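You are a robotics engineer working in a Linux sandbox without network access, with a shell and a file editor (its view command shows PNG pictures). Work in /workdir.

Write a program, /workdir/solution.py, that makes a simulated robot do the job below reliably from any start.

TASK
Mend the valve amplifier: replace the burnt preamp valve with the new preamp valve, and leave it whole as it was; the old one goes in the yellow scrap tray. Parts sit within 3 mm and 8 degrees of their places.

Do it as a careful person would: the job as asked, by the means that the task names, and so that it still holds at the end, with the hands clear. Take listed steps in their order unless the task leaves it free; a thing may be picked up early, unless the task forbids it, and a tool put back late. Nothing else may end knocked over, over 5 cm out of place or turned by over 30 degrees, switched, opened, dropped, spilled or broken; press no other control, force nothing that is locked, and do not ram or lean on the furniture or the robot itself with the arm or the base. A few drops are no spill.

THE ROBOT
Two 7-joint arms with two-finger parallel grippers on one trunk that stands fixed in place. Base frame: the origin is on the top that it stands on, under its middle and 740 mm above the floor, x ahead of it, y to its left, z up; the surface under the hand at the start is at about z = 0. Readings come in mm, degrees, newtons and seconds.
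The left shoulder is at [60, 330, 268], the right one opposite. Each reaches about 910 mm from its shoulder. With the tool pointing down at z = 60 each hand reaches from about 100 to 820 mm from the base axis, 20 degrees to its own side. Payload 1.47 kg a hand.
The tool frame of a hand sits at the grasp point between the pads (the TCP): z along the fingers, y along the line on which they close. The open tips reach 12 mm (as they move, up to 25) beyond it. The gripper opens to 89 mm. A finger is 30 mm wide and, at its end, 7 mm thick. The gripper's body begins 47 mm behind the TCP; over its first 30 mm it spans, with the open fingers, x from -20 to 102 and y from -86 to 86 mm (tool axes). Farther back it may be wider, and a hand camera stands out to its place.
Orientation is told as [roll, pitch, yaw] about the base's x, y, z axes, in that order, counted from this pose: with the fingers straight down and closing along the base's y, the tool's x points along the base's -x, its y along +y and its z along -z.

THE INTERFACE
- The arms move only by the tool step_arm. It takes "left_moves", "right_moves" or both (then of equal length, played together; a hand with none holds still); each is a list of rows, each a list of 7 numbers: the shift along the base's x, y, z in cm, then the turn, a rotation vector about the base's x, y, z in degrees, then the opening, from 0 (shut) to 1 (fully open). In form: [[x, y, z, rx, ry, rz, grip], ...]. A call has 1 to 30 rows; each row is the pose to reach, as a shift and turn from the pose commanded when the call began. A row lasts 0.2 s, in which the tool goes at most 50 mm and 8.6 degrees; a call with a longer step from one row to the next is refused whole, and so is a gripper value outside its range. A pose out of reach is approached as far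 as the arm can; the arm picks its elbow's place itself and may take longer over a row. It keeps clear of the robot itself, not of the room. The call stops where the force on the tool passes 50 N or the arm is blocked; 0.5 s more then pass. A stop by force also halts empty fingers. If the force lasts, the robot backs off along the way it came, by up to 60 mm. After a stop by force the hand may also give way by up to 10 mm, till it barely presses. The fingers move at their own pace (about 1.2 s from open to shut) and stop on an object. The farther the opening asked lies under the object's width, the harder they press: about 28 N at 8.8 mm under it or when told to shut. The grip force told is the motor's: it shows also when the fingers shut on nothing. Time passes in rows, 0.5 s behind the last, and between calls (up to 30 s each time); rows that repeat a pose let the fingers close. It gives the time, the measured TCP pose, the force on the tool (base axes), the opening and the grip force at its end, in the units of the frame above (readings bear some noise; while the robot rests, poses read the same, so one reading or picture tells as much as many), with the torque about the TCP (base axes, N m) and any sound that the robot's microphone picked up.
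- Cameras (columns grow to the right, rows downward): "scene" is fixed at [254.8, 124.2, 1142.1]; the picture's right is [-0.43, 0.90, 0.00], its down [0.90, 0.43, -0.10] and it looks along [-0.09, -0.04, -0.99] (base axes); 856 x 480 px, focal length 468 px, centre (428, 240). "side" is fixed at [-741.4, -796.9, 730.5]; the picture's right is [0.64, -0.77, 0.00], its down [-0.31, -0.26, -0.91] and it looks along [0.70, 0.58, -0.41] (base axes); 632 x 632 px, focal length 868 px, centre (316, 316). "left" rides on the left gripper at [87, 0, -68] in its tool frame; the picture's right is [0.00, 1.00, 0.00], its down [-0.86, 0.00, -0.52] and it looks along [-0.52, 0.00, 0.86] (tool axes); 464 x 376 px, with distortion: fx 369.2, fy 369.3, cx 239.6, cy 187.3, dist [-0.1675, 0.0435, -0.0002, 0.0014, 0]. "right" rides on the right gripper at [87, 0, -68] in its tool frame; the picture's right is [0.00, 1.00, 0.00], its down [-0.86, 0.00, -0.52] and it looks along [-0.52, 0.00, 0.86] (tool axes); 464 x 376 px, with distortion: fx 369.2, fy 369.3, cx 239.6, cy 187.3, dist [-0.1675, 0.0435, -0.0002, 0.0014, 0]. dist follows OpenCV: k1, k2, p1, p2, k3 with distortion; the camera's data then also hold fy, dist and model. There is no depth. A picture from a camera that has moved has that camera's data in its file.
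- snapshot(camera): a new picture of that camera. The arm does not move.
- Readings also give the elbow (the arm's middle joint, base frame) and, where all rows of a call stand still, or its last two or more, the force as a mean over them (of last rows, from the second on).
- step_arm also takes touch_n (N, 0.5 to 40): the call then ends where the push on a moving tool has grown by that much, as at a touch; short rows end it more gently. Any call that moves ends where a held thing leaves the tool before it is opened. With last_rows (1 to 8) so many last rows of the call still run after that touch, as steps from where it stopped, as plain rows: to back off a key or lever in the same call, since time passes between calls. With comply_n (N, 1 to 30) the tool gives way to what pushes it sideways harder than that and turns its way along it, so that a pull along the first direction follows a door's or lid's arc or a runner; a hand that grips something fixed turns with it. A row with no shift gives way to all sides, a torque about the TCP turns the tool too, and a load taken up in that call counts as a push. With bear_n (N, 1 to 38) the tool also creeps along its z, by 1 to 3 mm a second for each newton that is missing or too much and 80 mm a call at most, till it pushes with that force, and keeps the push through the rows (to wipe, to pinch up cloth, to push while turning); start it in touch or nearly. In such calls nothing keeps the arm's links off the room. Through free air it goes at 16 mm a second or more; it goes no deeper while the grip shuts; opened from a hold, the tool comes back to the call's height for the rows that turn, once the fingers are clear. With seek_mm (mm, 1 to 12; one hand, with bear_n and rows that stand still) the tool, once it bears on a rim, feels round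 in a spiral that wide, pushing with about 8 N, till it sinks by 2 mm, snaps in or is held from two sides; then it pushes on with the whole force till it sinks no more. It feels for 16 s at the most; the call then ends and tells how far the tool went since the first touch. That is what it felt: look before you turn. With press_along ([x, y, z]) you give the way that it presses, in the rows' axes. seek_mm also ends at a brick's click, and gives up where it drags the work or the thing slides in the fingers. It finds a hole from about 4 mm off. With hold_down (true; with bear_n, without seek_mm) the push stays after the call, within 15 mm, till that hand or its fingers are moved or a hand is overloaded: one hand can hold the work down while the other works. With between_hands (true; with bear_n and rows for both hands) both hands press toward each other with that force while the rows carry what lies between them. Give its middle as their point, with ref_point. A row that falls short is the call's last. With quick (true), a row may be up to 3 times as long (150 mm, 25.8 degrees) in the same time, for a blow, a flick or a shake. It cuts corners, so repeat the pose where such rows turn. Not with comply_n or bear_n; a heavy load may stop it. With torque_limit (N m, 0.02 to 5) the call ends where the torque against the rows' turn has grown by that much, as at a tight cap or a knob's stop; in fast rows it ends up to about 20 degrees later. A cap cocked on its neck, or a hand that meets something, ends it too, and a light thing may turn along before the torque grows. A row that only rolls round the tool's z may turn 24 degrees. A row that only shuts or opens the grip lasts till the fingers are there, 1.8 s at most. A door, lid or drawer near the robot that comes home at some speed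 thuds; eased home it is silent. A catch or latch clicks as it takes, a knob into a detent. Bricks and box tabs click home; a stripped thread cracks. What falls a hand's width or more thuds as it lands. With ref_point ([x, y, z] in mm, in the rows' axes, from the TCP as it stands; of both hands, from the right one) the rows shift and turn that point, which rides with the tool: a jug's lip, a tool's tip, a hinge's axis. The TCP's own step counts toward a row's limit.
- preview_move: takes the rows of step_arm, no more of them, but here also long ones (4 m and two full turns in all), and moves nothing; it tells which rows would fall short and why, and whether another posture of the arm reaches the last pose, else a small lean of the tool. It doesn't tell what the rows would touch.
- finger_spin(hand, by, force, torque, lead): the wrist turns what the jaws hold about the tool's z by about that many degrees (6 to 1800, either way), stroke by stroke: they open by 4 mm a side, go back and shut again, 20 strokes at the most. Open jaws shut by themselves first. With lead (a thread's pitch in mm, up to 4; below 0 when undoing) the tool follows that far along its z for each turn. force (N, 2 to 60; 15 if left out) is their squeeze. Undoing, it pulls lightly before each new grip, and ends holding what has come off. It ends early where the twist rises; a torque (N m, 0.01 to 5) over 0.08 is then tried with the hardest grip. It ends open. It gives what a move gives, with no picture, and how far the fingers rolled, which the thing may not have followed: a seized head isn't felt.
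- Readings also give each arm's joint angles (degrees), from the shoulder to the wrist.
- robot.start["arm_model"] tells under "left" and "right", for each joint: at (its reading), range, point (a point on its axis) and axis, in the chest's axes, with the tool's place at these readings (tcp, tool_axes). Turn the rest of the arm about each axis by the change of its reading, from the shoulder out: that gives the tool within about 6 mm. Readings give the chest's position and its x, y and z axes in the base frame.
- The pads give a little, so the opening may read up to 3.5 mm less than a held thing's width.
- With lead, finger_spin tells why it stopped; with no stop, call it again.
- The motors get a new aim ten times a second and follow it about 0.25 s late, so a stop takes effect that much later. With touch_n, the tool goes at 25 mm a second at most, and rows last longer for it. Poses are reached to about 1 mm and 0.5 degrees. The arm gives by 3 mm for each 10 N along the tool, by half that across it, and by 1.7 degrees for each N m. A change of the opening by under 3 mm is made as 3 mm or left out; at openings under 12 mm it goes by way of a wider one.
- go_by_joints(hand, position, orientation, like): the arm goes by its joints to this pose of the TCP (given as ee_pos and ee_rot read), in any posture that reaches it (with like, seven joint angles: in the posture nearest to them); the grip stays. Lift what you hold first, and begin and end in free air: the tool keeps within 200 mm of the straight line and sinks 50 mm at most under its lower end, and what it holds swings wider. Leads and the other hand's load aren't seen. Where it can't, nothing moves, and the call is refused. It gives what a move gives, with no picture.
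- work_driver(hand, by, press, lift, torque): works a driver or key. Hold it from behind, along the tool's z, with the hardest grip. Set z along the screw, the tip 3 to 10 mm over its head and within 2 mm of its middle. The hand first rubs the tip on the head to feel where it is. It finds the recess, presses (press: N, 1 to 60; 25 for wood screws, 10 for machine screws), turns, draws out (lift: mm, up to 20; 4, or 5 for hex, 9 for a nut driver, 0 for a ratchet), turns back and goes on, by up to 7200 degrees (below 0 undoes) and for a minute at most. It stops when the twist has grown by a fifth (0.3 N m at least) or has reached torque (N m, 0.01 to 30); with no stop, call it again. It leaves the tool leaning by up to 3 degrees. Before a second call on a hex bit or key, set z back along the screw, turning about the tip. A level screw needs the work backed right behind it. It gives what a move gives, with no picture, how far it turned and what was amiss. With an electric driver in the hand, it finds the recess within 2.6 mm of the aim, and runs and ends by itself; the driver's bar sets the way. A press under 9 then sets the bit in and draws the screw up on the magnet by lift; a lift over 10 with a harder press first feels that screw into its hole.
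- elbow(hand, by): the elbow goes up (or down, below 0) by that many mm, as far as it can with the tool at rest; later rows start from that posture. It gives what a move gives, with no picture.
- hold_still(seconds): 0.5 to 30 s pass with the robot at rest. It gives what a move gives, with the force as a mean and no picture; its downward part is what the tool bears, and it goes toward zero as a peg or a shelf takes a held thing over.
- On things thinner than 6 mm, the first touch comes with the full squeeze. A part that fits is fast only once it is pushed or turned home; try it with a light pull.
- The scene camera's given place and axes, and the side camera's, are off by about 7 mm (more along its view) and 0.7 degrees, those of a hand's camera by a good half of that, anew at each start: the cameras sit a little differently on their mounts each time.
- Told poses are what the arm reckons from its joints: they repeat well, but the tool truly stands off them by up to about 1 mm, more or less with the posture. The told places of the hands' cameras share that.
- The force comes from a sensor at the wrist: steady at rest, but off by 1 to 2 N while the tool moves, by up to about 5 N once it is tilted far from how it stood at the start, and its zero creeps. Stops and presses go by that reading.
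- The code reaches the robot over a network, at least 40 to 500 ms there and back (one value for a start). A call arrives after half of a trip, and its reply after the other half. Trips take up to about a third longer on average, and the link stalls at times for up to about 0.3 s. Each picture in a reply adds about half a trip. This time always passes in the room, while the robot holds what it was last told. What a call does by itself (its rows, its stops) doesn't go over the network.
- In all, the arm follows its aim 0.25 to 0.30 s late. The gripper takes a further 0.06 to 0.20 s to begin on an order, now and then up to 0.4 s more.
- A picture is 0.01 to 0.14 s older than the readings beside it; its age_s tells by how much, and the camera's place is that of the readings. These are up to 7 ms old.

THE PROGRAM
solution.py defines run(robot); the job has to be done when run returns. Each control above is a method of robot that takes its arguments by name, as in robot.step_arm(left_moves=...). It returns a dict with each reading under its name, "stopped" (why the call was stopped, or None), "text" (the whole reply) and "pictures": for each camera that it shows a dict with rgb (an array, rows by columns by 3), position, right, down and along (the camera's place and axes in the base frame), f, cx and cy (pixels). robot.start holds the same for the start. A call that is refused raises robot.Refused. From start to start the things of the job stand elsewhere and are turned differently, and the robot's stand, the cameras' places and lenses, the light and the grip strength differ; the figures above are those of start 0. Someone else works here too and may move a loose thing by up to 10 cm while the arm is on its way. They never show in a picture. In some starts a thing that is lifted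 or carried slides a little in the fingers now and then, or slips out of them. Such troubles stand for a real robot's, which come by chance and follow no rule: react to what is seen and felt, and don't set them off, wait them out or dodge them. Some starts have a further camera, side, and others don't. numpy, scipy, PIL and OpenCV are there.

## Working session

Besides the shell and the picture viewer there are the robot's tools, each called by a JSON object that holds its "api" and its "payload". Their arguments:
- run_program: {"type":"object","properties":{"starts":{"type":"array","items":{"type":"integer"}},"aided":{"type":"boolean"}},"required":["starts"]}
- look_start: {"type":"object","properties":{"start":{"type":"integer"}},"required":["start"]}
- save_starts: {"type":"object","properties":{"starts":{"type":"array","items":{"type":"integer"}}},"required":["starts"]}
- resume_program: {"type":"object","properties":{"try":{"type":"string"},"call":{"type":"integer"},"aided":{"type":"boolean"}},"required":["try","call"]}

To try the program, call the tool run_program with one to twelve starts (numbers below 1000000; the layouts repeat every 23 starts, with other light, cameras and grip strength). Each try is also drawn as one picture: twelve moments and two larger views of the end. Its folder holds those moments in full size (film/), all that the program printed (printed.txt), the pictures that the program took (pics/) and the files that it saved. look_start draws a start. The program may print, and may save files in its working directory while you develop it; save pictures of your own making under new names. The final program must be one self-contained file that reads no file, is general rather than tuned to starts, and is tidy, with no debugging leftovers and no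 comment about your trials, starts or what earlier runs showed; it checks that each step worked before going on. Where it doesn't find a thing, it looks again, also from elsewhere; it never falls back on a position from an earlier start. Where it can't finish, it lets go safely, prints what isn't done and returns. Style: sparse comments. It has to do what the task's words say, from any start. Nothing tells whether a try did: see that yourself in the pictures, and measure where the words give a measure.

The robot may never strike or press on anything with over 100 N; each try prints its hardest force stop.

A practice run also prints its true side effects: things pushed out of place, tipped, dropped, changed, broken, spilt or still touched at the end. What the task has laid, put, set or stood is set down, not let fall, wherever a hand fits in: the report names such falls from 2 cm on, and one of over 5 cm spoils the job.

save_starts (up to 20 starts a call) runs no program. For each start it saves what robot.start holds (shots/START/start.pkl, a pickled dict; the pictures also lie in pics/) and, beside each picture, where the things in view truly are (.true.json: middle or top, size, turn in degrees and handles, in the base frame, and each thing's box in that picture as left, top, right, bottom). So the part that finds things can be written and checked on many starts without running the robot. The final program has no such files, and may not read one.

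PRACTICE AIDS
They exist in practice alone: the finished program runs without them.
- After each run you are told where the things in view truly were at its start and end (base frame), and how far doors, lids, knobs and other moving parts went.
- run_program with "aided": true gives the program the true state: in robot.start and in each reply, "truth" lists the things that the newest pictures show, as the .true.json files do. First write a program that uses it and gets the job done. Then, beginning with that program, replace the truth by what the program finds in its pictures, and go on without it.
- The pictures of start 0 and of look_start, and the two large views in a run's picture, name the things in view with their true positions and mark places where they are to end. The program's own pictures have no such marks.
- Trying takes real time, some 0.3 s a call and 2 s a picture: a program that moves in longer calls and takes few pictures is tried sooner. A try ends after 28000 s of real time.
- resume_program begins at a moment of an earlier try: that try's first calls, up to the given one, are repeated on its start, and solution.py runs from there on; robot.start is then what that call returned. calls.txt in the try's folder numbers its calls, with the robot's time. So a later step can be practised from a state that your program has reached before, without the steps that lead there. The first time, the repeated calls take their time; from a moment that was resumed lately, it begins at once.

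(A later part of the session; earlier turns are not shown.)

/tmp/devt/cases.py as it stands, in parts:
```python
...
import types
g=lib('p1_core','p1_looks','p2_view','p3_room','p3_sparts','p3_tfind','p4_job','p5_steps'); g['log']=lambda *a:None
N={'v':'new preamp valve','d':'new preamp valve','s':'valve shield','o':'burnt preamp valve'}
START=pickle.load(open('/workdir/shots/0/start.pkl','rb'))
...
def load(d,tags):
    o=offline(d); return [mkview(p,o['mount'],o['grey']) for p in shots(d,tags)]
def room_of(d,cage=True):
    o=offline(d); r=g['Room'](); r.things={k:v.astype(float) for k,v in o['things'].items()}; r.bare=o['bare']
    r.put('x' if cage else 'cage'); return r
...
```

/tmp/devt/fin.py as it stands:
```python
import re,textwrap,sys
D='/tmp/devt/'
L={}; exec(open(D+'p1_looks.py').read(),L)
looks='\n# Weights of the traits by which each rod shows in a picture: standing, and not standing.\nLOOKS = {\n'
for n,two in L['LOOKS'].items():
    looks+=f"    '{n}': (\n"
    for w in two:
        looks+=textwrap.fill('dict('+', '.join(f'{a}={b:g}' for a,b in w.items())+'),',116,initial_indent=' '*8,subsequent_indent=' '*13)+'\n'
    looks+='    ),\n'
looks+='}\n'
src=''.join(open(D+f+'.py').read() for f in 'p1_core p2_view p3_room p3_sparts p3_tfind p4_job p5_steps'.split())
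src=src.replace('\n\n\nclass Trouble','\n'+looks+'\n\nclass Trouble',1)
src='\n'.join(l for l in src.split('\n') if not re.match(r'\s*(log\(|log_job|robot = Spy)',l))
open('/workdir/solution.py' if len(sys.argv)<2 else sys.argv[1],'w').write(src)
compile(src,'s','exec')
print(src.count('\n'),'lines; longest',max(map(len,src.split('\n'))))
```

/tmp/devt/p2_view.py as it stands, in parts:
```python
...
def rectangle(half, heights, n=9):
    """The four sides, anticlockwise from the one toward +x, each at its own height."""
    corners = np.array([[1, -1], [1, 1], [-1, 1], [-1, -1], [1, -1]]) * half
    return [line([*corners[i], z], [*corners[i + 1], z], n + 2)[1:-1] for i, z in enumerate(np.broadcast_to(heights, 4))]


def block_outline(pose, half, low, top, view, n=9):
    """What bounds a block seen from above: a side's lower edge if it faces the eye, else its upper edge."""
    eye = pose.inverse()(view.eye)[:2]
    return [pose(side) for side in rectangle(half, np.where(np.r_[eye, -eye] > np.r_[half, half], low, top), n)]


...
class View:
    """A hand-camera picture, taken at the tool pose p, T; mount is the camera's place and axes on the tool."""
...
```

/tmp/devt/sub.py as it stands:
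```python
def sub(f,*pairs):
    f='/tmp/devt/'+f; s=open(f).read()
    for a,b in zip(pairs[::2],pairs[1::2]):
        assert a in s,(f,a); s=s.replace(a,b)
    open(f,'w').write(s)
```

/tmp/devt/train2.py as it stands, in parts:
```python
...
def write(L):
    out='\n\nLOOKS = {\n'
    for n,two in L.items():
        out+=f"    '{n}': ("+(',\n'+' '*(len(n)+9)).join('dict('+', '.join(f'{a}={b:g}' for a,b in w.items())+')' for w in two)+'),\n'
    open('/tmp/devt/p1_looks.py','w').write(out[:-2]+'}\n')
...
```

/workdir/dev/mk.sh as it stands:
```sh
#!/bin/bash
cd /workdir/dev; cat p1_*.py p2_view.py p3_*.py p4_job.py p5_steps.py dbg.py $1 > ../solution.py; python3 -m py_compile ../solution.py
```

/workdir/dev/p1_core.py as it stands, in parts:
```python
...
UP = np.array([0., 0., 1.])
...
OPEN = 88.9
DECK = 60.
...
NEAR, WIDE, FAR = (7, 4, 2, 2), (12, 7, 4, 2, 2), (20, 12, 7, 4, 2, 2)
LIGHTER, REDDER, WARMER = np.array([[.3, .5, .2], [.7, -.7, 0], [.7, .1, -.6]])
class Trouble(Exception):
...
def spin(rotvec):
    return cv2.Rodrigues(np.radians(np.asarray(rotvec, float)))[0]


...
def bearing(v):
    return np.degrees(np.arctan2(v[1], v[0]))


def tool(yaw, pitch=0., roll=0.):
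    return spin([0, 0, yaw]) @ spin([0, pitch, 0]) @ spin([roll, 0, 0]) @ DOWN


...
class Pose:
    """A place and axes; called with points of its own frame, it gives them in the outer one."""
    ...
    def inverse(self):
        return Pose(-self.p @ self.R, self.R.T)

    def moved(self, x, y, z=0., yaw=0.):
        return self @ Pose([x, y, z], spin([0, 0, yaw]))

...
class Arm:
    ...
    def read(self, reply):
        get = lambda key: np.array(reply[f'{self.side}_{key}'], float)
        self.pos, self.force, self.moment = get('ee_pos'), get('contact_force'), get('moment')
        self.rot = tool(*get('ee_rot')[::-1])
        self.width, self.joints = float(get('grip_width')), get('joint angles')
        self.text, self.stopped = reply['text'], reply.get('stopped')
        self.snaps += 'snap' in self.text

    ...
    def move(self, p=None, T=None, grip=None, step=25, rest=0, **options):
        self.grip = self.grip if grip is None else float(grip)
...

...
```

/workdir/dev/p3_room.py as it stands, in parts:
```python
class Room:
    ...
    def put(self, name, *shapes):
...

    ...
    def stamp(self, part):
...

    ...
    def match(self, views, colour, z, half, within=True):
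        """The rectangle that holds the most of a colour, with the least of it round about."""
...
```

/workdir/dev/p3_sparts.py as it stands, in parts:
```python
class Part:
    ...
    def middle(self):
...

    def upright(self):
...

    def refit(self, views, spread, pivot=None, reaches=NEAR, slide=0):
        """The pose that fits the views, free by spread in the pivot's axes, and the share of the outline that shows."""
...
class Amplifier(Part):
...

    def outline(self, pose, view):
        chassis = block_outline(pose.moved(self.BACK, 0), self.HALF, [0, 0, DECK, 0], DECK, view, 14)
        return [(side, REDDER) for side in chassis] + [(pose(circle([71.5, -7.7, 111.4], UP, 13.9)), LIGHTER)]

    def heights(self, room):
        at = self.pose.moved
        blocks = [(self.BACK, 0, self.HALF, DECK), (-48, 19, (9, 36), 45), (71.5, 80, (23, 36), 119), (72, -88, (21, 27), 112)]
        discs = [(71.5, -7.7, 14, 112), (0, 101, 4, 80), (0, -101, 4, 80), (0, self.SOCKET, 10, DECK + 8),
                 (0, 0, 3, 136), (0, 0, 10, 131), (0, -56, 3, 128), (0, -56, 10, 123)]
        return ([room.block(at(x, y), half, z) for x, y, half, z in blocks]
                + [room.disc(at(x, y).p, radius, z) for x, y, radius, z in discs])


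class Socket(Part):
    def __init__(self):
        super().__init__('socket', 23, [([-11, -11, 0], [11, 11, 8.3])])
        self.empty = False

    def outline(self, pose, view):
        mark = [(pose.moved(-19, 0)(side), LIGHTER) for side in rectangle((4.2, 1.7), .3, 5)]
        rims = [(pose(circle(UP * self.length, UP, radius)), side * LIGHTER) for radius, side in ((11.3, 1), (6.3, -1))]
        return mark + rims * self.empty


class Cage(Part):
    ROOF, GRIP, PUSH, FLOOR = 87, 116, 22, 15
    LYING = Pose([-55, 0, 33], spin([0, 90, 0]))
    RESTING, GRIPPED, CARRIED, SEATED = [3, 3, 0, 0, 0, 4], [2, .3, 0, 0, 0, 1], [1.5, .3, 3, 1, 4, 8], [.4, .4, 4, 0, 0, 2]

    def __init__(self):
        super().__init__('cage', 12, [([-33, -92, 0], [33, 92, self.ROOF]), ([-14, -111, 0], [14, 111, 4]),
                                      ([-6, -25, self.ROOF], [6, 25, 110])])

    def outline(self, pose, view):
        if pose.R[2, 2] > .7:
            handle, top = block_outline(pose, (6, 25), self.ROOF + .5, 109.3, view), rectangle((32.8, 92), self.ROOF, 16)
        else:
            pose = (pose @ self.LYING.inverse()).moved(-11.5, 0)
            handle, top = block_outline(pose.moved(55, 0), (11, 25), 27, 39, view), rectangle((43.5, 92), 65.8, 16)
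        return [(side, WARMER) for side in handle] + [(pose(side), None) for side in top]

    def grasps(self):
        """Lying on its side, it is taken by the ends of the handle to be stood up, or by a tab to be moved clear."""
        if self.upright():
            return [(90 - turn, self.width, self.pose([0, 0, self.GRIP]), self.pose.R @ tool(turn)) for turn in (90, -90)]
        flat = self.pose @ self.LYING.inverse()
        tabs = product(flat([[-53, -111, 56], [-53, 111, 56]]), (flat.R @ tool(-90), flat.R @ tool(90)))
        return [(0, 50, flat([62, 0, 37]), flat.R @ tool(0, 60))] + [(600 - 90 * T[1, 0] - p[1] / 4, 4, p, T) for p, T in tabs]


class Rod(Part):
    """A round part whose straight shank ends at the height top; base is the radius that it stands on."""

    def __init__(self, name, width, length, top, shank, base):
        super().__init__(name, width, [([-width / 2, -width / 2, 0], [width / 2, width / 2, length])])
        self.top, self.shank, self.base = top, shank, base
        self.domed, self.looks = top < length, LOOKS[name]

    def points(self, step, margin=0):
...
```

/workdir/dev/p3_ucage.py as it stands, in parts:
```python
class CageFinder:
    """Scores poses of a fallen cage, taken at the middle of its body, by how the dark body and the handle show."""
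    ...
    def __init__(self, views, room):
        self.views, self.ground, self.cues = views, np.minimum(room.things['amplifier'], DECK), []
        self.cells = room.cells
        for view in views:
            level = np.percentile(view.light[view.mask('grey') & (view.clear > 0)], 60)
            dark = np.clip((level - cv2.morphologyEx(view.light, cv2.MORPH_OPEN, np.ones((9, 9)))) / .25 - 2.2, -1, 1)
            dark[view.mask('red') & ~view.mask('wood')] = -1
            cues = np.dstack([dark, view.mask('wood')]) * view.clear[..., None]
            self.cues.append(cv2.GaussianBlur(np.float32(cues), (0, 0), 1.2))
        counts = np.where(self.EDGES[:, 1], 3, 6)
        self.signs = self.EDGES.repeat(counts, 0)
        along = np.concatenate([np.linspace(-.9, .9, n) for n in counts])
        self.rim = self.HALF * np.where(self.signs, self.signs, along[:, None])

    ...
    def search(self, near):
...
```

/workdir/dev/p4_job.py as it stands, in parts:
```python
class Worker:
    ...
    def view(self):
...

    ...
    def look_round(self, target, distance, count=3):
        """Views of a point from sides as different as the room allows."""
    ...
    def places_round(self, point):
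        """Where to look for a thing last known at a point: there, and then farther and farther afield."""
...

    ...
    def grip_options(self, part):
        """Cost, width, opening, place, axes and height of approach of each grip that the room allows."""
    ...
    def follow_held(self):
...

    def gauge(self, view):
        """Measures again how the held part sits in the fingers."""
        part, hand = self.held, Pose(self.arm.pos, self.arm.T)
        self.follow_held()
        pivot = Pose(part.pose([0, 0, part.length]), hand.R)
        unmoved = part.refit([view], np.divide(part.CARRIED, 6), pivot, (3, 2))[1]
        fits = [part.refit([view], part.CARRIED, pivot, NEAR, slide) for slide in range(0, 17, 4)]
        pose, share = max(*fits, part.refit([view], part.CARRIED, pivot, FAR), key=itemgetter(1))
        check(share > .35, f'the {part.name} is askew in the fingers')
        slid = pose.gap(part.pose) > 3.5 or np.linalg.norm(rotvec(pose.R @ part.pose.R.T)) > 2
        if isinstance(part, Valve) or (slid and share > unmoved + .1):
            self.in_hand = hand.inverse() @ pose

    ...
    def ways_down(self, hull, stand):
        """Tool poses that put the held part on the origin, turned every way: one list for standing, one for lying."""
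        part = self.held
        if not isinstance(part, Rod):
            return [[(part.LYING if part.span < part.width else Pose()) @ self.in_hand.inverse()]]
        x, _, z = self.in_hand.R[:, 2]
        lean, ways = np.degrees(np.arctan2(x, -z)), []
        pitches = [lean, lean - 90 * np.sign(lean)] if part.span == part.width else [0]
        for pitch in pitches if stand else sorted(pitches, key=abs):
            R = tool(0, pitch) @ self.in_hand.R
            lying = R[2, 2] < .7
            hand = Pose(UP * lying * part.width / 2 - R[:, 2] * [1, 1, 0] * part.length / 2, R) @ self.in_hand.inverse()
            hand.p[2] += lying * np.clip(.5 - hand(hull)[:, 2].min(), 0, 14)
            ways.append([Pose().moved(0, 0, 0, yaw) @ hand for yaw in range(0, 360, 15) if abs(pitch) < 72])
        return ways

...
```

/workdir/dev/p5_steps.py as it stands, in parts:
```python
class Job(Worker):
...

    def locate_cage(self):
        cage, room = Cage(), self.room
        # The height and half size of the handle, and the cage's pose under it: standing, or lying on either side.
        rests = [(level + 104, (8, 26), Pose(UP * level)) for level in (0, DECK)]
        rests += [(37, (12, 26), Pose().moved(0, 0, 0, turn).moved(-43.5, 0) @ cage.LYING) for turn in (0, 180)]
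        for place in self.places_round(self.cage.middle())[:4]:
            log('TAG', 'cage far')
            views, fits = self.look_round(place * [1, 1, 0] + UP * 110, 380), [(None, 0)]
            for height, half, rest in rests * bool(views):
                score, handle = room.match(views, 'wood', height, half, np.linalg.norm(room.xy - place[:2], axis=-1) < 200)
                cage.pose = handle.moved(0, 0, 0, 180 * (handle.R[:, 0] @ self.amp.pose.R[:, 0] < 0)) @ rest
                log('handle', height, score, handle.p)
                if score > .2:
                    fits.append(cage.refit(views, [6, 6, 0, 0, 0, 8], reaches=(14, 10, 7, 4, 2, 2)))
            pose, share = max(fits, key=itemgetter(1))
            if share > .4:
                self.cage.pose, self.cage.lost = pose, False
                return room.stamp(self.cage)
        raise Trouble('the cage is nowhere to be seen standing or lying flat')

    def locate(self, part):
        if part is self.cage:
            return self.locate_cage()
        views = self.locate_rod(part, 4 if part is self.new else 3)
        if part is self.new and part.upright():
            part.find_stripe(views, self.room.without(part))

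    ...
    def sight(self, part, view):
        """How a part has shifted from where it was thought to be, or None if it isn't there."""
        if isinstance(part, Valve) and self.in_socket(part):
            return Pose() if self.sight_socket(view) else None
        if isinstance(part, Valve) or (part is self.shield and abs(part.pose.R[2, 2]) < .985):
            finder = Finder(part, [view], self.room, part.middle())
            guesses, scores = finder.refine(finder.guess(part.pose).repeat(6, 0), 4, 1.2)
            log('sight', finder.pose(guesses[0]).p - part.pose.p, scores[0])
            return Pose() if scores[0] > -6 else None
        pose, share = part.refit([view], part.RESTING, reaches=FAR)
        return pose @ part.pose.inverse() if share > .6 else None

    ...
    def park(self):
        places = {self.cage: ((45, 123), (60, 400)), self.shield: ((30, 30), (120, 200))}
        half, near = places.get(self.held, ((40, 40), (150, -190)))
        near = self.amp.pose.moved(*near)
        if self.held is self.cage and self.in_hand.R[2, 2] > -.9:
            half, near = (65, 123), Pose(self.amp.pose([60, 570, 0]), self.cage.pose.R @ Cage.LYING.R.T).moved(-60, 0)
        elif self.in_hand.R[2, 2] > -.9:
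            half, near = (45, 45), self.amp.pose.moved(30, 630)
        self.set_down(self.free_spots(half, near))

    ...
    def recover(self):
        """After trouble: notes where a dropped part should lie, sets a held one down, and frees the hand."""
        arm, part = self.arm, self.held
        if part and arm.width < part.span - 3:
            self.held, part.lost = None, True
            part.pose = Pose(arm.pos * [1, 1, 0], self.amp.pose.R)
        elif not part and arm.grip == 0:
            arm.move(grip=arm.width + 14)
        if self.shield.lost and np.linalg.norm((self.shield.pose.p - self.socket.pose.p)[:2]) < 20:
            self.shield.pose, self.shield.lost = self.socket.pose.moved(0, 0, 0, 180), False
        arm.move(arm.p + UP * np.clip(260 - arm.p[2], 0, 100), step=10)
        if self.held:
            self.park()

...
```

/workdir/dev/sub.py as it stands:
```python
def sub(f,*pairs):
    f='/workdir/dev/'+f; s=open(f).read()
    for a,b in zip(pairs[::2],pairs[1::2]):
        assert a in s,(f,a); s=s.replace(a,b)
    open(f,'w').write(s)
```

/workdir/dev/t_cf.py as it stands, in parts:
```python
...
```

View /tmp/m2.png

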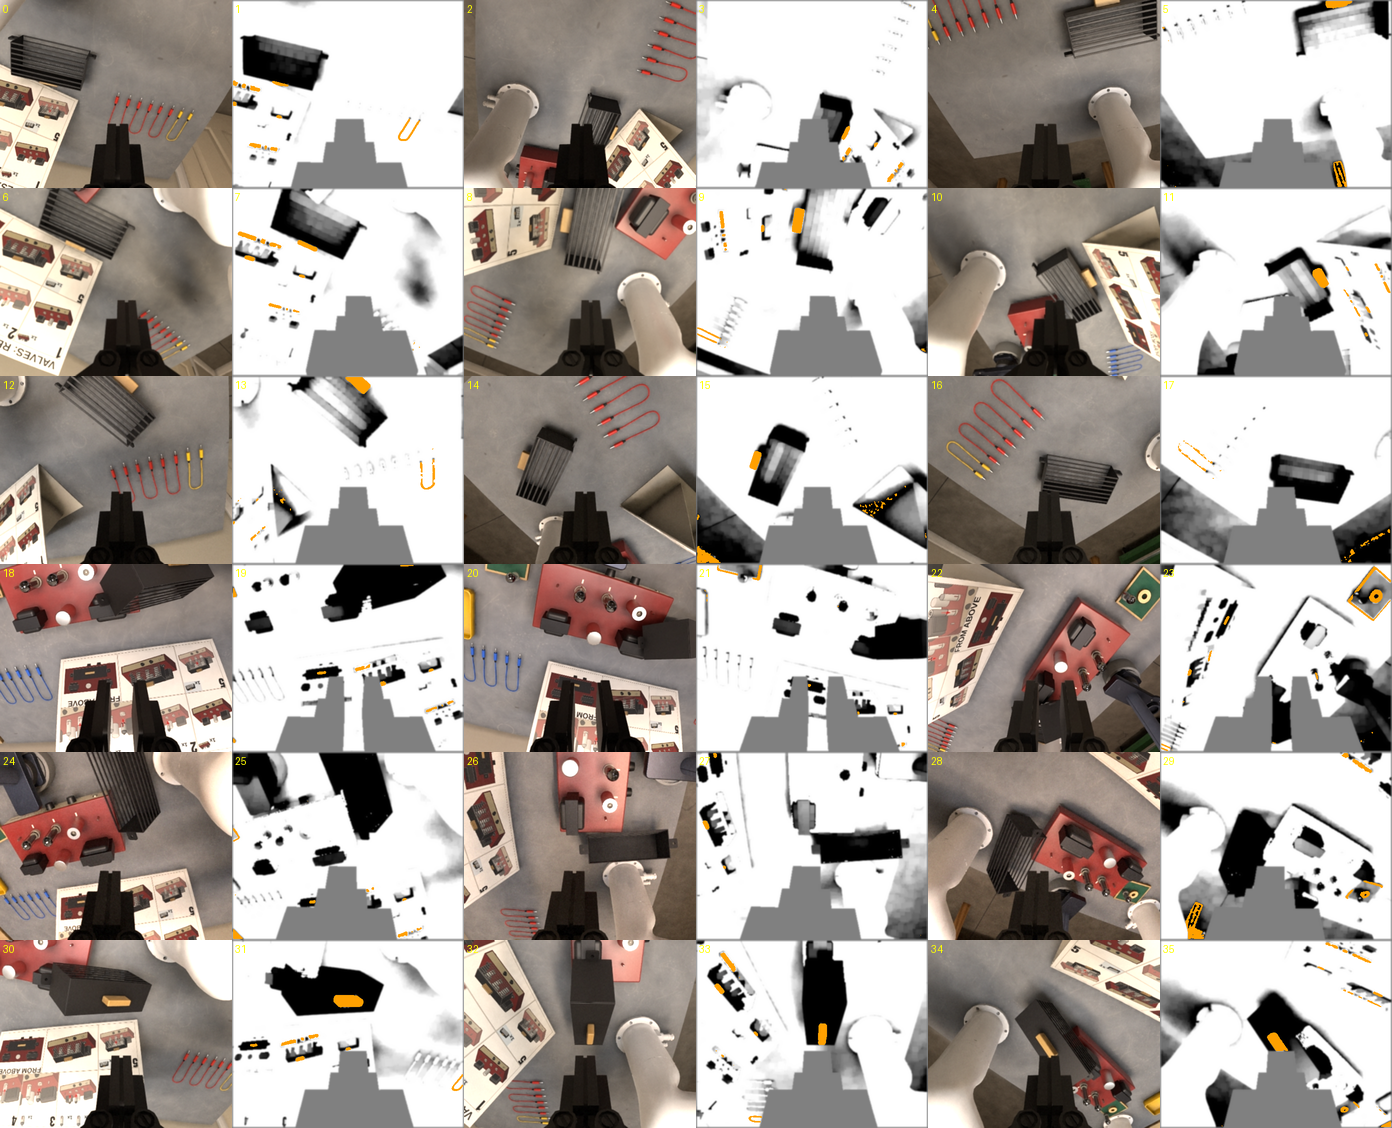

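```bash
cd /workdir/dev; cp p3_ucage.py /tmp/u0.py; export OMP_NUM_THREADS=1
try() { (python3 t_cf.py 0 > /tmp/a0 2>&1 &  python3 t_cf.py 1 > /tmp/a1 2>&1; wait); cat /tmp/a0 /tmp/a1 | cut -c1-150 | head -30; }
python3 - <<'E'
from sub import sub
sub('p3_ucage.py','''            dark = np.clip((level - cv2.morphologyEx(view.light, cv2.MORPH_OPEN, np.ones((9, 9)))) / .25 - 2.2, -1, 1)
''','''            low, high = (cv2.morphologyEx(view.light, way, np.ones((9, 9))) for way in (cv2.MORPH_OPEN, cv2.MORPH_CLOSE))
            dark = np.clip((level - low + np.minimum(high - low, .25)) / .25 - 2.2, -1, 1)
''')
E
try; sed -i 's|/ .25 - 2.2, -1, 1)|/ .25 - 1.8, -1, 1)|' p3_ucage.py; echo; try
```

```text
13 029_start0 [20.0, 207.0, 46.0] -173.0 141 3 | s 0.74 [ 1.   1.  -0.5] tilt 142 dyaw 0.3
19 029_start7 [200.0, 210.0, 110.0] -91.0 36 3 | s 1.45 [ 1.7  0.9 -7.7] tilt 37 dyaw 1.2
23 029_start8 [161.0, 206.0, 106.0] -97.0 51 3 | s 0.79 [-0.  -1.  -1.2] tilt 54 dyaw 0.0
25 029_start8 [159.0, 206.0, 105.0] -99.0 53 3 | s 0.77 [ 12.6 -13.6 -14.4] tilt 125 dyaw -1.0
113 039_start10 [262.0, 500.0, 33.0] -115.0 90 3 | s 1.09 [-0.3  3.9  1.1] tilt 90 dyaw -0.9
123 039_start12 [256.0, 428.0, 33.0] -116.0 90 3 | s 1.15 [1.7 3.5 2.5] tilt 87 dyaw -0.4
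145 045_start283 [210.0, 244.0, 109.0] -91.0 36 3 | s 1.33 [ 1.2  3.1 -3.4] tilt 37 dyaw 1.3
155 045_start287 [304.0, 315.0, 33.0] -90.0 90 3 | s 1.15 [-2.7  5.5  4.7] tilt 87 dyaw -1.4
50 median abs [0.7 1.1 0.8 0.4 0.3 1.7] 90% [1.7 2.  1.9 2.1 1.  1.9] min s [0.74, 0.77, 0.79, 1.09, 1.15] 2.5322831153869627
14 029_start1 [44.0, 183.0, 55.0] -157.0 180 3 | s 0.86 [ 3.4 -1.2 -2.6] tilt 175 dyaw -0.3
161 045_start291 [78.0, 207.0, 49.0] -175.0 145 3 | s 1.02 [  1.3 -12.5  16. ] tilt 37 dyaw 0.6
50 median abs [0.7 1.  0.8 0.4 0.3 1.7] 90% [1.3 1.9 2.  1.7 0.7 1.9] min s [0.86, 1.01, 1.01, 1.02, 1.27] 2.551480255126953

13 029_start0 [20.0, 207.0, 46.0] -173.0 141 3 | s 0.66 [ 18.4 -14.   20.9] tilt 40 dyaw 2.5
19 029_start7 [200.0, 210.0, 110.0] -91.0 36 3 | s 1.33 [ 1.8  1.  -7. ] tilt 37 dyaw 1.3
23 029_start8 [161.0, 206.0, 106.0] -97.0 51 3 | s 0.77 [ 0.8 -1.3 -1.6] tilt 52 dyaw -0.0
25 029_start8 [159.0, 206.0, 105.0] -99.0 53 3 | s 0.74 [ 13.1 -13.1 -14.5] tilt 125 dyaw -1.6
123 039_start12 [256.0, 428.0, 33.0] -116.0 90 3 | s 1.08 [2.  3.4 2.2] tilt 89 dyaw -0.1
145 045_start283 [210.0, 244.0, 109.0] -91.0 36 3 | s 1.25 [ 1.4  3.2 -2.6] tilt 37 dyaw 1.9
155 045_start287 [304.0, 315.0, 33.0] -90.0 90 3 | s 1.13 [-1.6  4.4  3.2] tilt 89 dyaw -0.1
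50 median abs [0.6 0.8 1.1 0.6 0.3 1.6] 90% [1.8 3.1 2.7 1.7 0.7 1.9] min s [0.66, 0.74, 0.77, 1.03, 1.08] 3.2869155979156495
14 029_start1 [44.0, 183.0, 55.0] -157.0 180 3 | s 0.78 [ 2.7 -0.7 -2.7] tilt 175 dyaw -0.5
26 029_start8 [98.0, 213.0, 47.0] -172.0 142 3 | s 0.97 [  1.9 -15.4  17. ] tilt 38 dyaw -0.7
146 045_start284 [50.0, 204.0, 47.0] -166.0 141 3 | s 0.87 [  4.6 -13.9  17.2] tilt 40 dyaw -0.6
161 045_start291 [78.0, 207.0, 49.0] -175.0 145 3 | s 0.90 [  2.2 -11.9  15.3] tilt 37 dyaw -0.0
50 median abs [0.7 0.9 1.3 0.7 0.4 1.6] 90% [1.9 2.  2.7 2.9 0.7 1.9] min s [0.78, 0.87, 0.9, 0.97, 1.2] 3.3527400493621826
```

```bash
cd /workdir/dev; sed -i 's|/ .25 - 1.8, -1, 1)|/ .25 - 2.2, -1, 1)|' p3_ucage.py; sed -i 's/p3_tfind p4_job/p3_tfind p3_ucage p4_job/' fin.py; sed -i "s/'p3_tfind','p4_job'/'p3_tfind','p3_ucage','p4_job'/" cases.py; python3 - <<'E'
from sub import sub
import re
s=open('p3_sparts.py').read()
a=s.index("    def outline(self, pose, view):\n        if pose.R[2, 2] > .7:"); b=s.index("class Rod(Part)")
s=s[:a]+'''    def outline(self, pose, view):
        handle, roof = block_outline(pose, (6, 25), self.ROOF + .5, 109.3, view), rectangle((32.8, 92), self.ROOF, 16)
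        return [(side, WARMER) for side in handle] + [(pose(side), None) for side in roof]

    def lying(self):
        """The pose over the origin on the side that is now the lower one."""
        return Pose(UP * 33, spin([0, np.copysign(90, -self.pose.R[2, 0]), 0])).moved(0, 0, -self.length / 2)

    def grasps(self):
        """A fallen cage is taken by the ends of its handle to be stood up, or by a tab to be moved clear."""
        pose = self.pose
        options = [(90 - turn, self.width, pose([0, 0, self.GRIP]), pose.R @ tool(turn)) for turn in (90, -90)]
        if self.upright():
            return options
        for (lean, cost), turn, side in product(((30, 100), (60, 250), (90, 400)), (0, 180), (1, -1)):
            R = tool(turn, side * lean)
            tip = np.array([np.copysign(7.5, R[0, 2]), 0, self.ROOF + 2.5 + 15 * abs(R[0, 2])])
            options.append((cost, 50, pose(tip - 23 * R[:, 2]), pose.R @ R))
        if abs(pose.R[2, 0]) > .9:
            flat = pose @ self.lying().inverse()
            tabs = product(pose(np.copysign(1, pose.R[2, 0]) * np.array([[23, -111, 0], [23, 111, 0]]) + 2 * UP), (90, -90))
            options += [(600 - p[1] / 4, 4, p, flat.R @ tool(turn)) for p, turn in tabs]
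        return [option for option in options if option[3][2, 2] < -.43]


'''+s[b:]
s=s.replace("    LYING = Pose([-55, 0, 33], spin([0, 90, 0]))\n","")
open('p3_sparts.py','w').write(s)
sub('p4_job.py','''            return [[(part.LYING if part.span < part.width else Pose()) @ self.in_hand.inverse()]]
''','''            hand = (part.lying() if self.in_hand.R[2, 2] > -.3 else Pose()) @ self.in_hand.inverse()
            return [[hand], [Pose().moved(0, 0, 0, yaw) @ hand for yaw in range(0, 360, 15) if part.span != part.width]]
''')
s=open('p5_steps.py').read()
a=s.index("    def locate_cage(self):"); b=s.index("    def locate(self, part):")
s=s[:a]+'''    def spot_cage(self, views, place):
        """The cage's pose, or None: from its handle and roof where it stands, else from its silhouette."""
        cage, room, fits = Cage(), self.room, [(None, 0)]
        within = np.linalg.norm(room.xy - place[:2], axis=-1) < 200
        for level in (0, DECK):
            score, handle = room.match(views, 'wood', level + 104, (8, 26), within)
            cage.pose = handle.moved(0, 0, level)
            log('handle', level, score, handle.p)
            if score > .2:
                fits.append(cage.refit(views, [6, 6, 0, 0, 0, 8], reaches=(14, 10, 7, 4, 2, 2)))
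        pose, share = max(fits, key=itemgetter(1))
        if share > .5:
            return pose
        score, cage.pose = CageFinder(views, room).search(place)
        log('found', cage.middle(), cage.pose.R[:, 2], score)
        if cage.pose.R[2, 2] < .5:
            return cage.pose if score > .75 else None
        pose, share = max(*fits, cage.refit(views, [4, 4, 4, 3, 3, 3], reaches=WIDE), key=itemgetter(1))
        return pose if share > .4 else None

    def locate_cage(self):
        cage = self.cage
        self.room.put(cage.name)
        self.arm.move(grip=OPEN)
        for place in self.places_round(cage.middle())[:4]:
            log('TAG', 'cage far')
            views = self.look_round(place * [1, 1, 0] + UP * 110, 380)
            pose = views and self.spot_cage(views, place)
            if pose and pose.R[2, 2] < .985:
                place = pose([0, 0, 55])
                log('TAG', 'cage near')
                pose = self.spot_cage(self.look_round(place + UP * 20, 380) + views, place)
            if pose:
                cage.pose, cage.lost = pose.moved(0, 0, 0, 180 * (pose.R[:, 1] @ cage.pose.R[:, 1] < 0)), False
                return self.room.stamp(cage)
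        raise Trouble('the cage is nowhere to be seen')

'''+s[b:]
open('p5_steps.py','w').write(s)
sub('p5_steps.py','''        pose, share = part.refit([view], part.RESTING, reaches=FAR)
        return pose @''','''        if part is self.cage and not part.upright():
            return Pose()
        pose, share = part.refit([view], part.RESTING, reaches=FAR)
        return pose @''',
'''        if self.held is self.cage and self.in_hand.R[2, 2] > -.9:
            half, near = (65, 123), Pose(self.amp.pose([60, 570, 0]), self.cage.pose.R @ Cage.LYING.R.T).moved(-60, 0)
''','''        if self.held is self.cage and self.in_hand.R[2, 2] > -.9:
            _, along, toward_handle = self.cage.pose.R.T
            half, near = (80, 123), Pose().moved(*(self.amp.pose([60, 570, 0]) - 60 * toward_handle)[:2], 0, bearing(along) - 90)
''',
'''            self.held, part.lost = None, True
            part.pose = Pose(arm.pos * [1, 1, 0], self.amp.pose.R)
''','''            self.follow_held()
            self.held, part.lost = None, True
            part.pose = Pose().moved(*part.middle()[:2], 0, bearing(part.pose.R[:, 1]) - 90)
''')
E
cat > t_cf3.py <<'E'
import sys,time,pickle,types
from cases import *
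globals().update({k:v for k,v in g.items() if k!='log'})
np.set_printoptions(precision=1,suppress=True)
D=pickle.load(open('cs.pkl','rb')); k=int(sys.argv[1]); rng=np.random.default_rng(k); n=0
for i,(d,t,V) in list(enumerate(D))[k::2]:
    V=[View(*v) for v in V]; job=Job(types.SimpleNamespace(start=START)); job.room=room_of(d,False)
    L=[]; g['log']=lambda *a:L.append(a)
    pose=job.spot_cage(V,np.array(t['centre'])+np.r_[rng.normal(size=2)*40,0]); n+=1
    tr=' '.join(f"h{a[2]:.2f}" if a[0]=='handle' else f"s{a[3]:.2f}" if a[0]=='found' else f"[{a[4]:.2f}]" for a in L if a[0]!='TAG')
    if not pose: print(i,d,t['centre'],t['yaw'],t['tilt'],'none',tr); continue
    R=pose.R; e=pose([0,0,55])-t['centre']
    tilt=np.degrees(np.arccos(R[2,2])); dy=(bearing(R[:,1])-t['yaw']+90)%180-90
    c=job.cage; c.pose=pose; job.arm.p=np.array([250,400,300.])
    O=sorted(job.grip_options(c),key=itemgetter(0)); o=[(int(x[0]),x[1],int(np.degrees(np.arccos(-x[4][2,2])))) for x in O[:1]]
    if np.linalg.norm(e)>4 or abs(tilt-t['tilt'])>4 or abs(dy)>3 or 0<t['tilt']<88 or not O or O[0][0]>200: print(i,d,t['centre'],t['yaw'],t['tilt'],e,'tilt %.0f dyaw %.1f'%(tilt,dy),tr,o,len(O))
E
export OMP_NUM_THREADS=1; (python3 t_cf3.py 0 > /tmp/a0 2>&1 &  python3 t_cf3.py 1 > /tmp/a1 2>&1; wait); cat /tmp/a0 /tmp/a1 | sort -n | cut -c1-170 | head -60
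```

```text
13 029_start0 [20.0, 207.0, 46.0] -173.0 141 none h0.10 h0.14 s0.73
14 029_start1 [44.0, 183.0, 55.0] -157.0 180 [ 3.3 -1.1 -2.4] tilt 176 dyaw -0.3 h0.10 h0.12 s0.86 [] 0
15 029_start2 [212.0, 122.0, 115.0] -89.0 1 [1.1 0.3 0. ] tilt 0 dyaw -0.2 h0.32 [0.12] h0.86 [0.74] [(0, 12, 0)] 8
17 029_start4 [308.0, 232.0, 33.0] -88.0 90 [ 0.8 -0.   1.5] tilt 89 dyaw -0.2 h0.49 [0.14] h0.39 [0.17] s1.32 [(514, 4, 0)] 8
18 029_start6 [166.0, 151.0, 139.0] -89.0 44 [ 0.1 -1.6  0.1] tilt 44 dyaw -0.2 h0.35 [0.15] h0.88 [0.16] s1.62 [0.83] [(0, 12, 43)] 20
19 029_start7 [200.0, 210.0, 110.0] -91.0 36 [ 0.3 -0.5 -0.4] tilt 37 dyaw -0.0 h0.37 [0.11] h0.67 [0.15] s1.44 [0.94] [(0, 12, 36)] 16
20 029_start8 [164.0, 204.0, 107.0] -93.0 48 [-1.9  1.2 -2.8] tilt 49 dyaw -1.6 h0.52 [0.14] h0.42 [0.16] s1.70 [0.67] [(327, 50, 43)] 10
21 029_start8 [162.0, 205.0, 106.0] -95.0 50 [-1.   0.1 -0.6] tilt 50 dyaw -0.7 h0.50 [0.14] h0.42 [0.12] s1.72 [0.84] [(400, 50, 61)] 9
22 029_start8 [161.0, 205.0, 106.0] -96.0 51 [-0.5  0.1 -0.6] tilt 51 dyaw -0.3 h0.50 [0.14] h0.40 [0.11] s1.69 [0.86] [(400, 50, 60)] 9
23 029_start8 [161.0, 206.0, 106.0] -97.0 51 none h0.12 h0.09 s0.80 [0.33]
24 029_start8 [160.0, 206.0, 106.0] -98.0 52 [-0.8 -0.5 -1.2] tilt 52 dyaw -0.0 h0.53 [0.15] h0.37 [0.16] s1.74 [0.74] [(400, 50, 58)] 8
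25 029_start8 [159.0, 206.0, 105.0] -99.0 53 none h0.24 [0.07] h0.21 [0.05] s0.76 [0.28]
26 029_start8 [98.0, 213.0, 47.0] -172.0 142 [  2.5 -13.3  16.4] tilt 40 dyaw 1.1 h0.05 h0.04 s1.01 [0.53] [(0, 12, 39)] 16
45 033_start234 [135.0, 70.0, 116.0] -90.0 0 none h0.30 [0.15] h0.86 [0.49] s0.43
51 035_start250 [187.0, 436.0, 33.0] -88.0 90 [-1.  -1.5  1. ] tilt 91 dyaw -0.2 h0.28 [0.12] h0.22 [0.08] s1.57 [(463, 4, 1)] 16
53 036_start0 [200.0, 379.0, 33.0] -81.0 90 [ 1.1 -0.6  0.7] tilt 90 dyaw -0.1 h0.32 [0.17] h0.24 [0.18] s1.66 [(476, 4, 0)] 16
58 036_start2 [290.0, 622.0, 33.0] -82.0 90 [0.  2.5 3.1] tilt 90 dyaw 1.2 h0.29 [0.19] h0.28 [0.17] s1.63 [(250, 50, 30)] 32
59 036_start2 [275.0, 691.0, 33.0] -81.0 90 [-0.2 -0.2  0.6] tilt 89 dyaw 0.1 h0.35 [0.10] h0.33 [0.16] s1.51 [(250, 50, 29)] 32
60 036_start2 [262.0, 400.0, 33.0] -81.0 90 [0.3 0.7 0.2] tilt 91 dyaw -0.0 h0.29 [0.16] h0.33 [0.16] s1.70 [(450, 50, 0)] 20
61 036_start2 [246.0, 642.0, 33.0] -81.0 90 [0.2 0.6 0.3] tilt 90 dyaw -0.1 h0.28 [0.15] h0.26 [0.11] s1.57 [(250, 50, 30)] 32
62 036_start2 [247.0, 641.0, 33.0] -81.0 90 [-0.1  1.5  0.1] tilt 90 dyaw 0.0 h0.28 [0.07] h0.26 [0.11] s1.56 [(250, 50, 30)] 32
63 036_start2 [248.0, 644.0, 33.0] -80.0 90 [-0.6  1.   0.8] tilt 91 dyaw 0.5 h0.28 [0.11] h0.25 [0.11] s1.57 [(250, 50, 31)] 32
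64 036_start2 [248.0, 642.0, 33.0] -79.0 90 [0.3 0.9 1. ] tilt 91 dyaw -0.5 h0.29 [0.11] h0.26 [0.14] s1.56 [(250, 50, 31)] 32
65 036_start2 [246.0, 644.0, 33.0] -80.0 90 [-0.5  1.4  0.3] tilt 90 dyaw 0.2 h0.29 [0.12] h0.26 [0.09] s1.55 [(250, 50, 30)] 32
66 036_start2 [248.0, 641.0, 33.0] -79.0 90 [-0.3  0.7  0.5] tilt 91 dyaw -0.2 h0.28 [0.14] h0.26 [0.11] s1.55 [(250, 50, 31)] 32
67 036_start2 [243.0, 643.0, 33.0] -79.0 90 [0.3 1.2 0.4] tilt 91 dyaw -0.5 h0.28 [0.13] h0.25 [0.10] s1.51 [(250, 50, 30)] 32
68 036_start2 [246.0, 645.0, 33.0] -79.0 90 [0.8 1.4 0.9] tilt 91 dyaw 0.7 h0.28 [0.17] h0.25 [0.09] s1.51 [(250, 50, 31)] 32
69 036_start2 [247.0, 642.0, 33.0] -78.0 90 [-0.6  1.4  1.1] tilt 91 dyaw 0.3 h0.28 [0.19] h0.26 [0.09] s1.53 [(250, 50, 31)] 32
70 036_start2 [246.0, 641.0, 33.0] -78.0 90 [0.5 1.  0.4] tilt 91 dyaw -0.0 h0.28 [0.13] h0.25 [0.10] s1.56 [(250, 50, 30)] 32
73 036_start3 [184.0, 525.0, 33.0] -31.0 90 [ 1.4 -0.3  0.7] tilt 90 dyaw 0.3 h0.34 [0.12] h0.34 [0.12] s1.87 [(400, 50, 0)] 24
74 036_start3 [226.0, 632.0, 33.0] -31.0 90 [ 0.5 -0.   0.2] tilt 90 dyaw 0.6 h0.28 [0.10] h0.24 [0.10] s2.00 [(250, 50, 30)] 24
75 037_start2 [290.0, 586.0, 33.0] -105.0 90 [-0.2  2.   0.1] tilt 90 dyaw 0.7 h0.40 [0.26] h0.26 [0.11] s1.71 [(250, 50, 29)] 32
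76 037_start2 [300.0, 500.0, 33.0] -105.0 90 [1.2 1.1 1.4] tilt 89 dyaw 0.3 h0.31 [0.21] h0.25 [0.13] s1.70 [(444, 4, 0)] 19
77 037_start3 [277.0, 566.0, 33.0] -118.0 90 [-0.7 -1.2  1.3] tilt 89 dyaw -0.5 h0.45 [0.16] h0.35 [0.21] s1.86 [(250, 50, 28)] 32
78 037_start4 [290.0, 626.0, 33.0] -81.0 90 [1.  0.9 0.1] tilt 90 dyaw 0.7 h0.28 [0.13] h0.30 [0.13] s1.75 [(250, 50, 30)] 32
79 037_start4 [280.0, 469.0, 33.0] -81.0 90 [1.2 0.9 0.6] tilt 89 dyaw 0.2 h0.37 [0.12] h0.39 [0.15] s1.89 [(250, 50, 29)] 32
82 037_start5 [293.0, 653.0, 33.0] -68.0 90 [0.5 0.7 1.6] tilt 90 dyaw -0.3 h0.30 [0.16] h0.25 [0.15] s1.74 [(250, 50, 29)] 32
83 037_start5 [261.0, 401.0, 33.0] -69.0 90 [ 0.6 -1.   0.2] tilt 91 dyaw 0.6 h0.58 [0.17] h0.67 [0.12] s1.84 [(250, 50, 30)] 24
86 037_start6 [286.0, 643.0, 33.0] -70.0 90 [1.  2.3 0.7] tilt 91 dyaw 0.4 h0.28 [0.14] h0.28 [0.10] s1.70 [(250, 50, 30)] 32
87 037_start6 [260.0, 400.0, 33.0] -70.0 90 [ 2.  -0.5  0.5] tilt 91 dyaw 0.4 h0.48 [0.16] h0.66 [0.15] s1.84 [(400, 50, 0)] 20
88 037_start6 [236.0, 475.0, 33.0] -68.0 90 [2.3 0.6 2. ] tilt 90 dyaw 0.3 h0.37 [0.15] h0.46 [0.12] s1.71 [(250, 50, 30)] 32
92 038_start10 [249.0, 569.0, 33.0] -116.0 90 [ 0.2 -0.6  1.6] tilt 90 dyaw -0.4 h0.42 [0.22] h0.35 [0.14] s2.03 [(250, 50, 30)] 28
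93 038_start2 [258.0, 631.0, 33.0] -77.0 90 [0.6 1.9 0.3] tilt 90 dyaw -0.2 h0.41 [0.13] h0.37 [0.10] s1.59 [(250, 50, 30)] 32
94 038_start2 [261.0, 400.0, 33.0] -77.0 90 [-0.   1.1  1.5] tilt 90 dyaw 0.1 h0.30 [0.15] h0.33 [0.17] s1.64 [(450, 50, 1)] 20
98 038_start3 [197.0, 487.0, 33.0] -64.0 90 [ 0.7 -0.2  0.5] tilt 90 dyaw -0.3 h0.27 [0.16] h0.24 [0.12] s1.96 [(400, 50, 0)] 24
104 038_start8 [186.0, 437.0, 33.0] -71.0 90 [ 0.5 -0.2  2.4] tilt 90 dyaw 0.0 h0.39 [0.16] h0.33 [0.10] s1.68 [(460, 4, 1)] 16
107 038_start9 [262.0, 614.0, 33.0] -87.0 90 [ 0.6 -0.7  0.6] tilt 90 dyaw 0.6 h0.31 [0.13] h0.39 [0.17] s1.78 [(250, 50, 29)] 32
111 039_start10 [248.0, 569.0, 33.0] -117.0 90 [0.8 0.7 0.7] tilt 90 dyaw -0.4 h0.30 [0.15] h0.26 [0.19] s1.87 [(250, 50, 29)] 24
112 039_start10 [280.0, 470.0, 33.0] -117.0 90 [1.1 0.9 1. ] tilt 89 dyaw 0.1 h0.29 [0.12] h0.31 [0.13] s1.56 [(400, 50, 0)] 21
113 039_start10 [262.0, 500.0, 33.0] -115.0 90 [0.1 3.  1. ] tilt 92 dyaw -0.6 h0.26 [0.23] h0.17 s1.09 [(400, 50, 1)] 21
118 039_start11 [191.0, 436.0, 33.0] -104.0 90 [1.9 0.6 0.5] tilt 90 dyaw 0.4 h0.30 [0.12] h0.32 [0.16] s1.63 [(467, 4, 0)] 20
122 039_start12 [207.0, 371.0, 33.0] -117.0 90 [ 0.2 -0.2  1.1] tilt 89 dyaw 0.0 h0.23 [0.22] h0.18 s1.49 [(488, 4, 0)] 16
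123 039_start12 [256.0, 428.0, 33.0] -116.0 90 [2.  2.9 3. ] tilt 87 dyaw -0.1 h0.29 [0.10] h0.47 [0.02] s1.13 [(100, 50, 56)] 36
128 039_start13 [254.0, 574.0, 33.0] -114.0 90 [0.2 1.2 0.8] tilt 90 dyaw -0.5 h0.30 [0.18] h0.24 [0.12] s1.76 [(250, 50, 30)] 32
129 039_start13 [279.0, 472.0, 33.0] -114.0 90 [0.9 1.  0.6] tilt 90 dyaw -0.2 h0.31 [0.18] h0.39 [0.15] s1.57 [(400, 50, 0)] 24
134 039_start14 [199.0, 380.0, 33.0] -100.0 90 [ 1.7 -1.8  1.6] tilt 90 dyaw 0.4 h0.30 [0.14] h0.23 [0.10] s1.29 [(480, 4, 0)] 16
145 045_start283 [210.0, 244.0, 109.0] -91.0 36 [-0.5  1.2 -0.3] tilt 36 dyaw 0.8 h0.30 [0.13] h0.64 [0.27] s1.31 [0.74] [(0, 12, 35)] 13
146 045_start284 [50.0, 204.0, 47.0] -166.0 141 [  3.7 -12.1  11.5] tilt 37 dyaw -1.0 h0.65 [0.14] h0.79 [0.08] s1.01 [0.41] [(0, 12, 36)] 13
147 045_start285 [329.0, 332.0, 33.0] -93.0 90 [-0.5 -0.1 -0.1] tilt 90 dyaw -0.2 h0.37 [0.25] h0.50 [0.09] s1.66 [(488, 4, 0)] 17
150 045_start286 [323.0, 331.0, 33.0] -89.0 90 [0.3 1.  0.7] tilt 90 dyaw -0.0 h0.37 [0.27] h0.34 [0.14] s1.64 [(489, 4, 0)] 16
```

```bash
cd /workdir/dev; python3 - <<'E'
from sub import sub
sub('p5_steps.py','''        if cage.pose.R[2, 2] < .5:
            return cage.pose if score > .75 else None
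''','''        if cage.pose.R[2, 2] < .5 and score > .75:
            return cage.pose
''')
sub('p3_sparts.py','''            flat = pose @ self.lying().inverse()
            tabs = product(pose(np.copysign(1, pose.R[2, 0]) * np.array([[23, -111, 0], [23, 111, 0]]) + 2 * UP), (90, -90))
            options += [(600 - p[1] / 4, 4, p, flat.R @ tool(turn)) for p, turn in tabs]
''','''            flat = pose @ self.lying().inverse()
            for along, turn in product((111, -111), (90, -90)):
                p, T = pose([np.copysign(23, pose.R[2, 0]), along, 2]), flat.R @ tool(turn)
                options.append((690 - 90 * T[1, 0] - p[1] / 4, 4, p, T))
''')
E
sed -i 's/    job.scrap_old_valve=lambda:log(.EMPTY TRAY.,job.scrapped())/    job.scrap_old_valve=lambda:None/' hook_cage.py; tail -3 hook_cage.py; ./mk.sh hook_cage.py
```

```text
    spy.step_arm=step
    job.take_shield_off=job.fit_new_valve=job.put_shield_on=lambda:None
    job.scrap_old_valve=lambda:None
```

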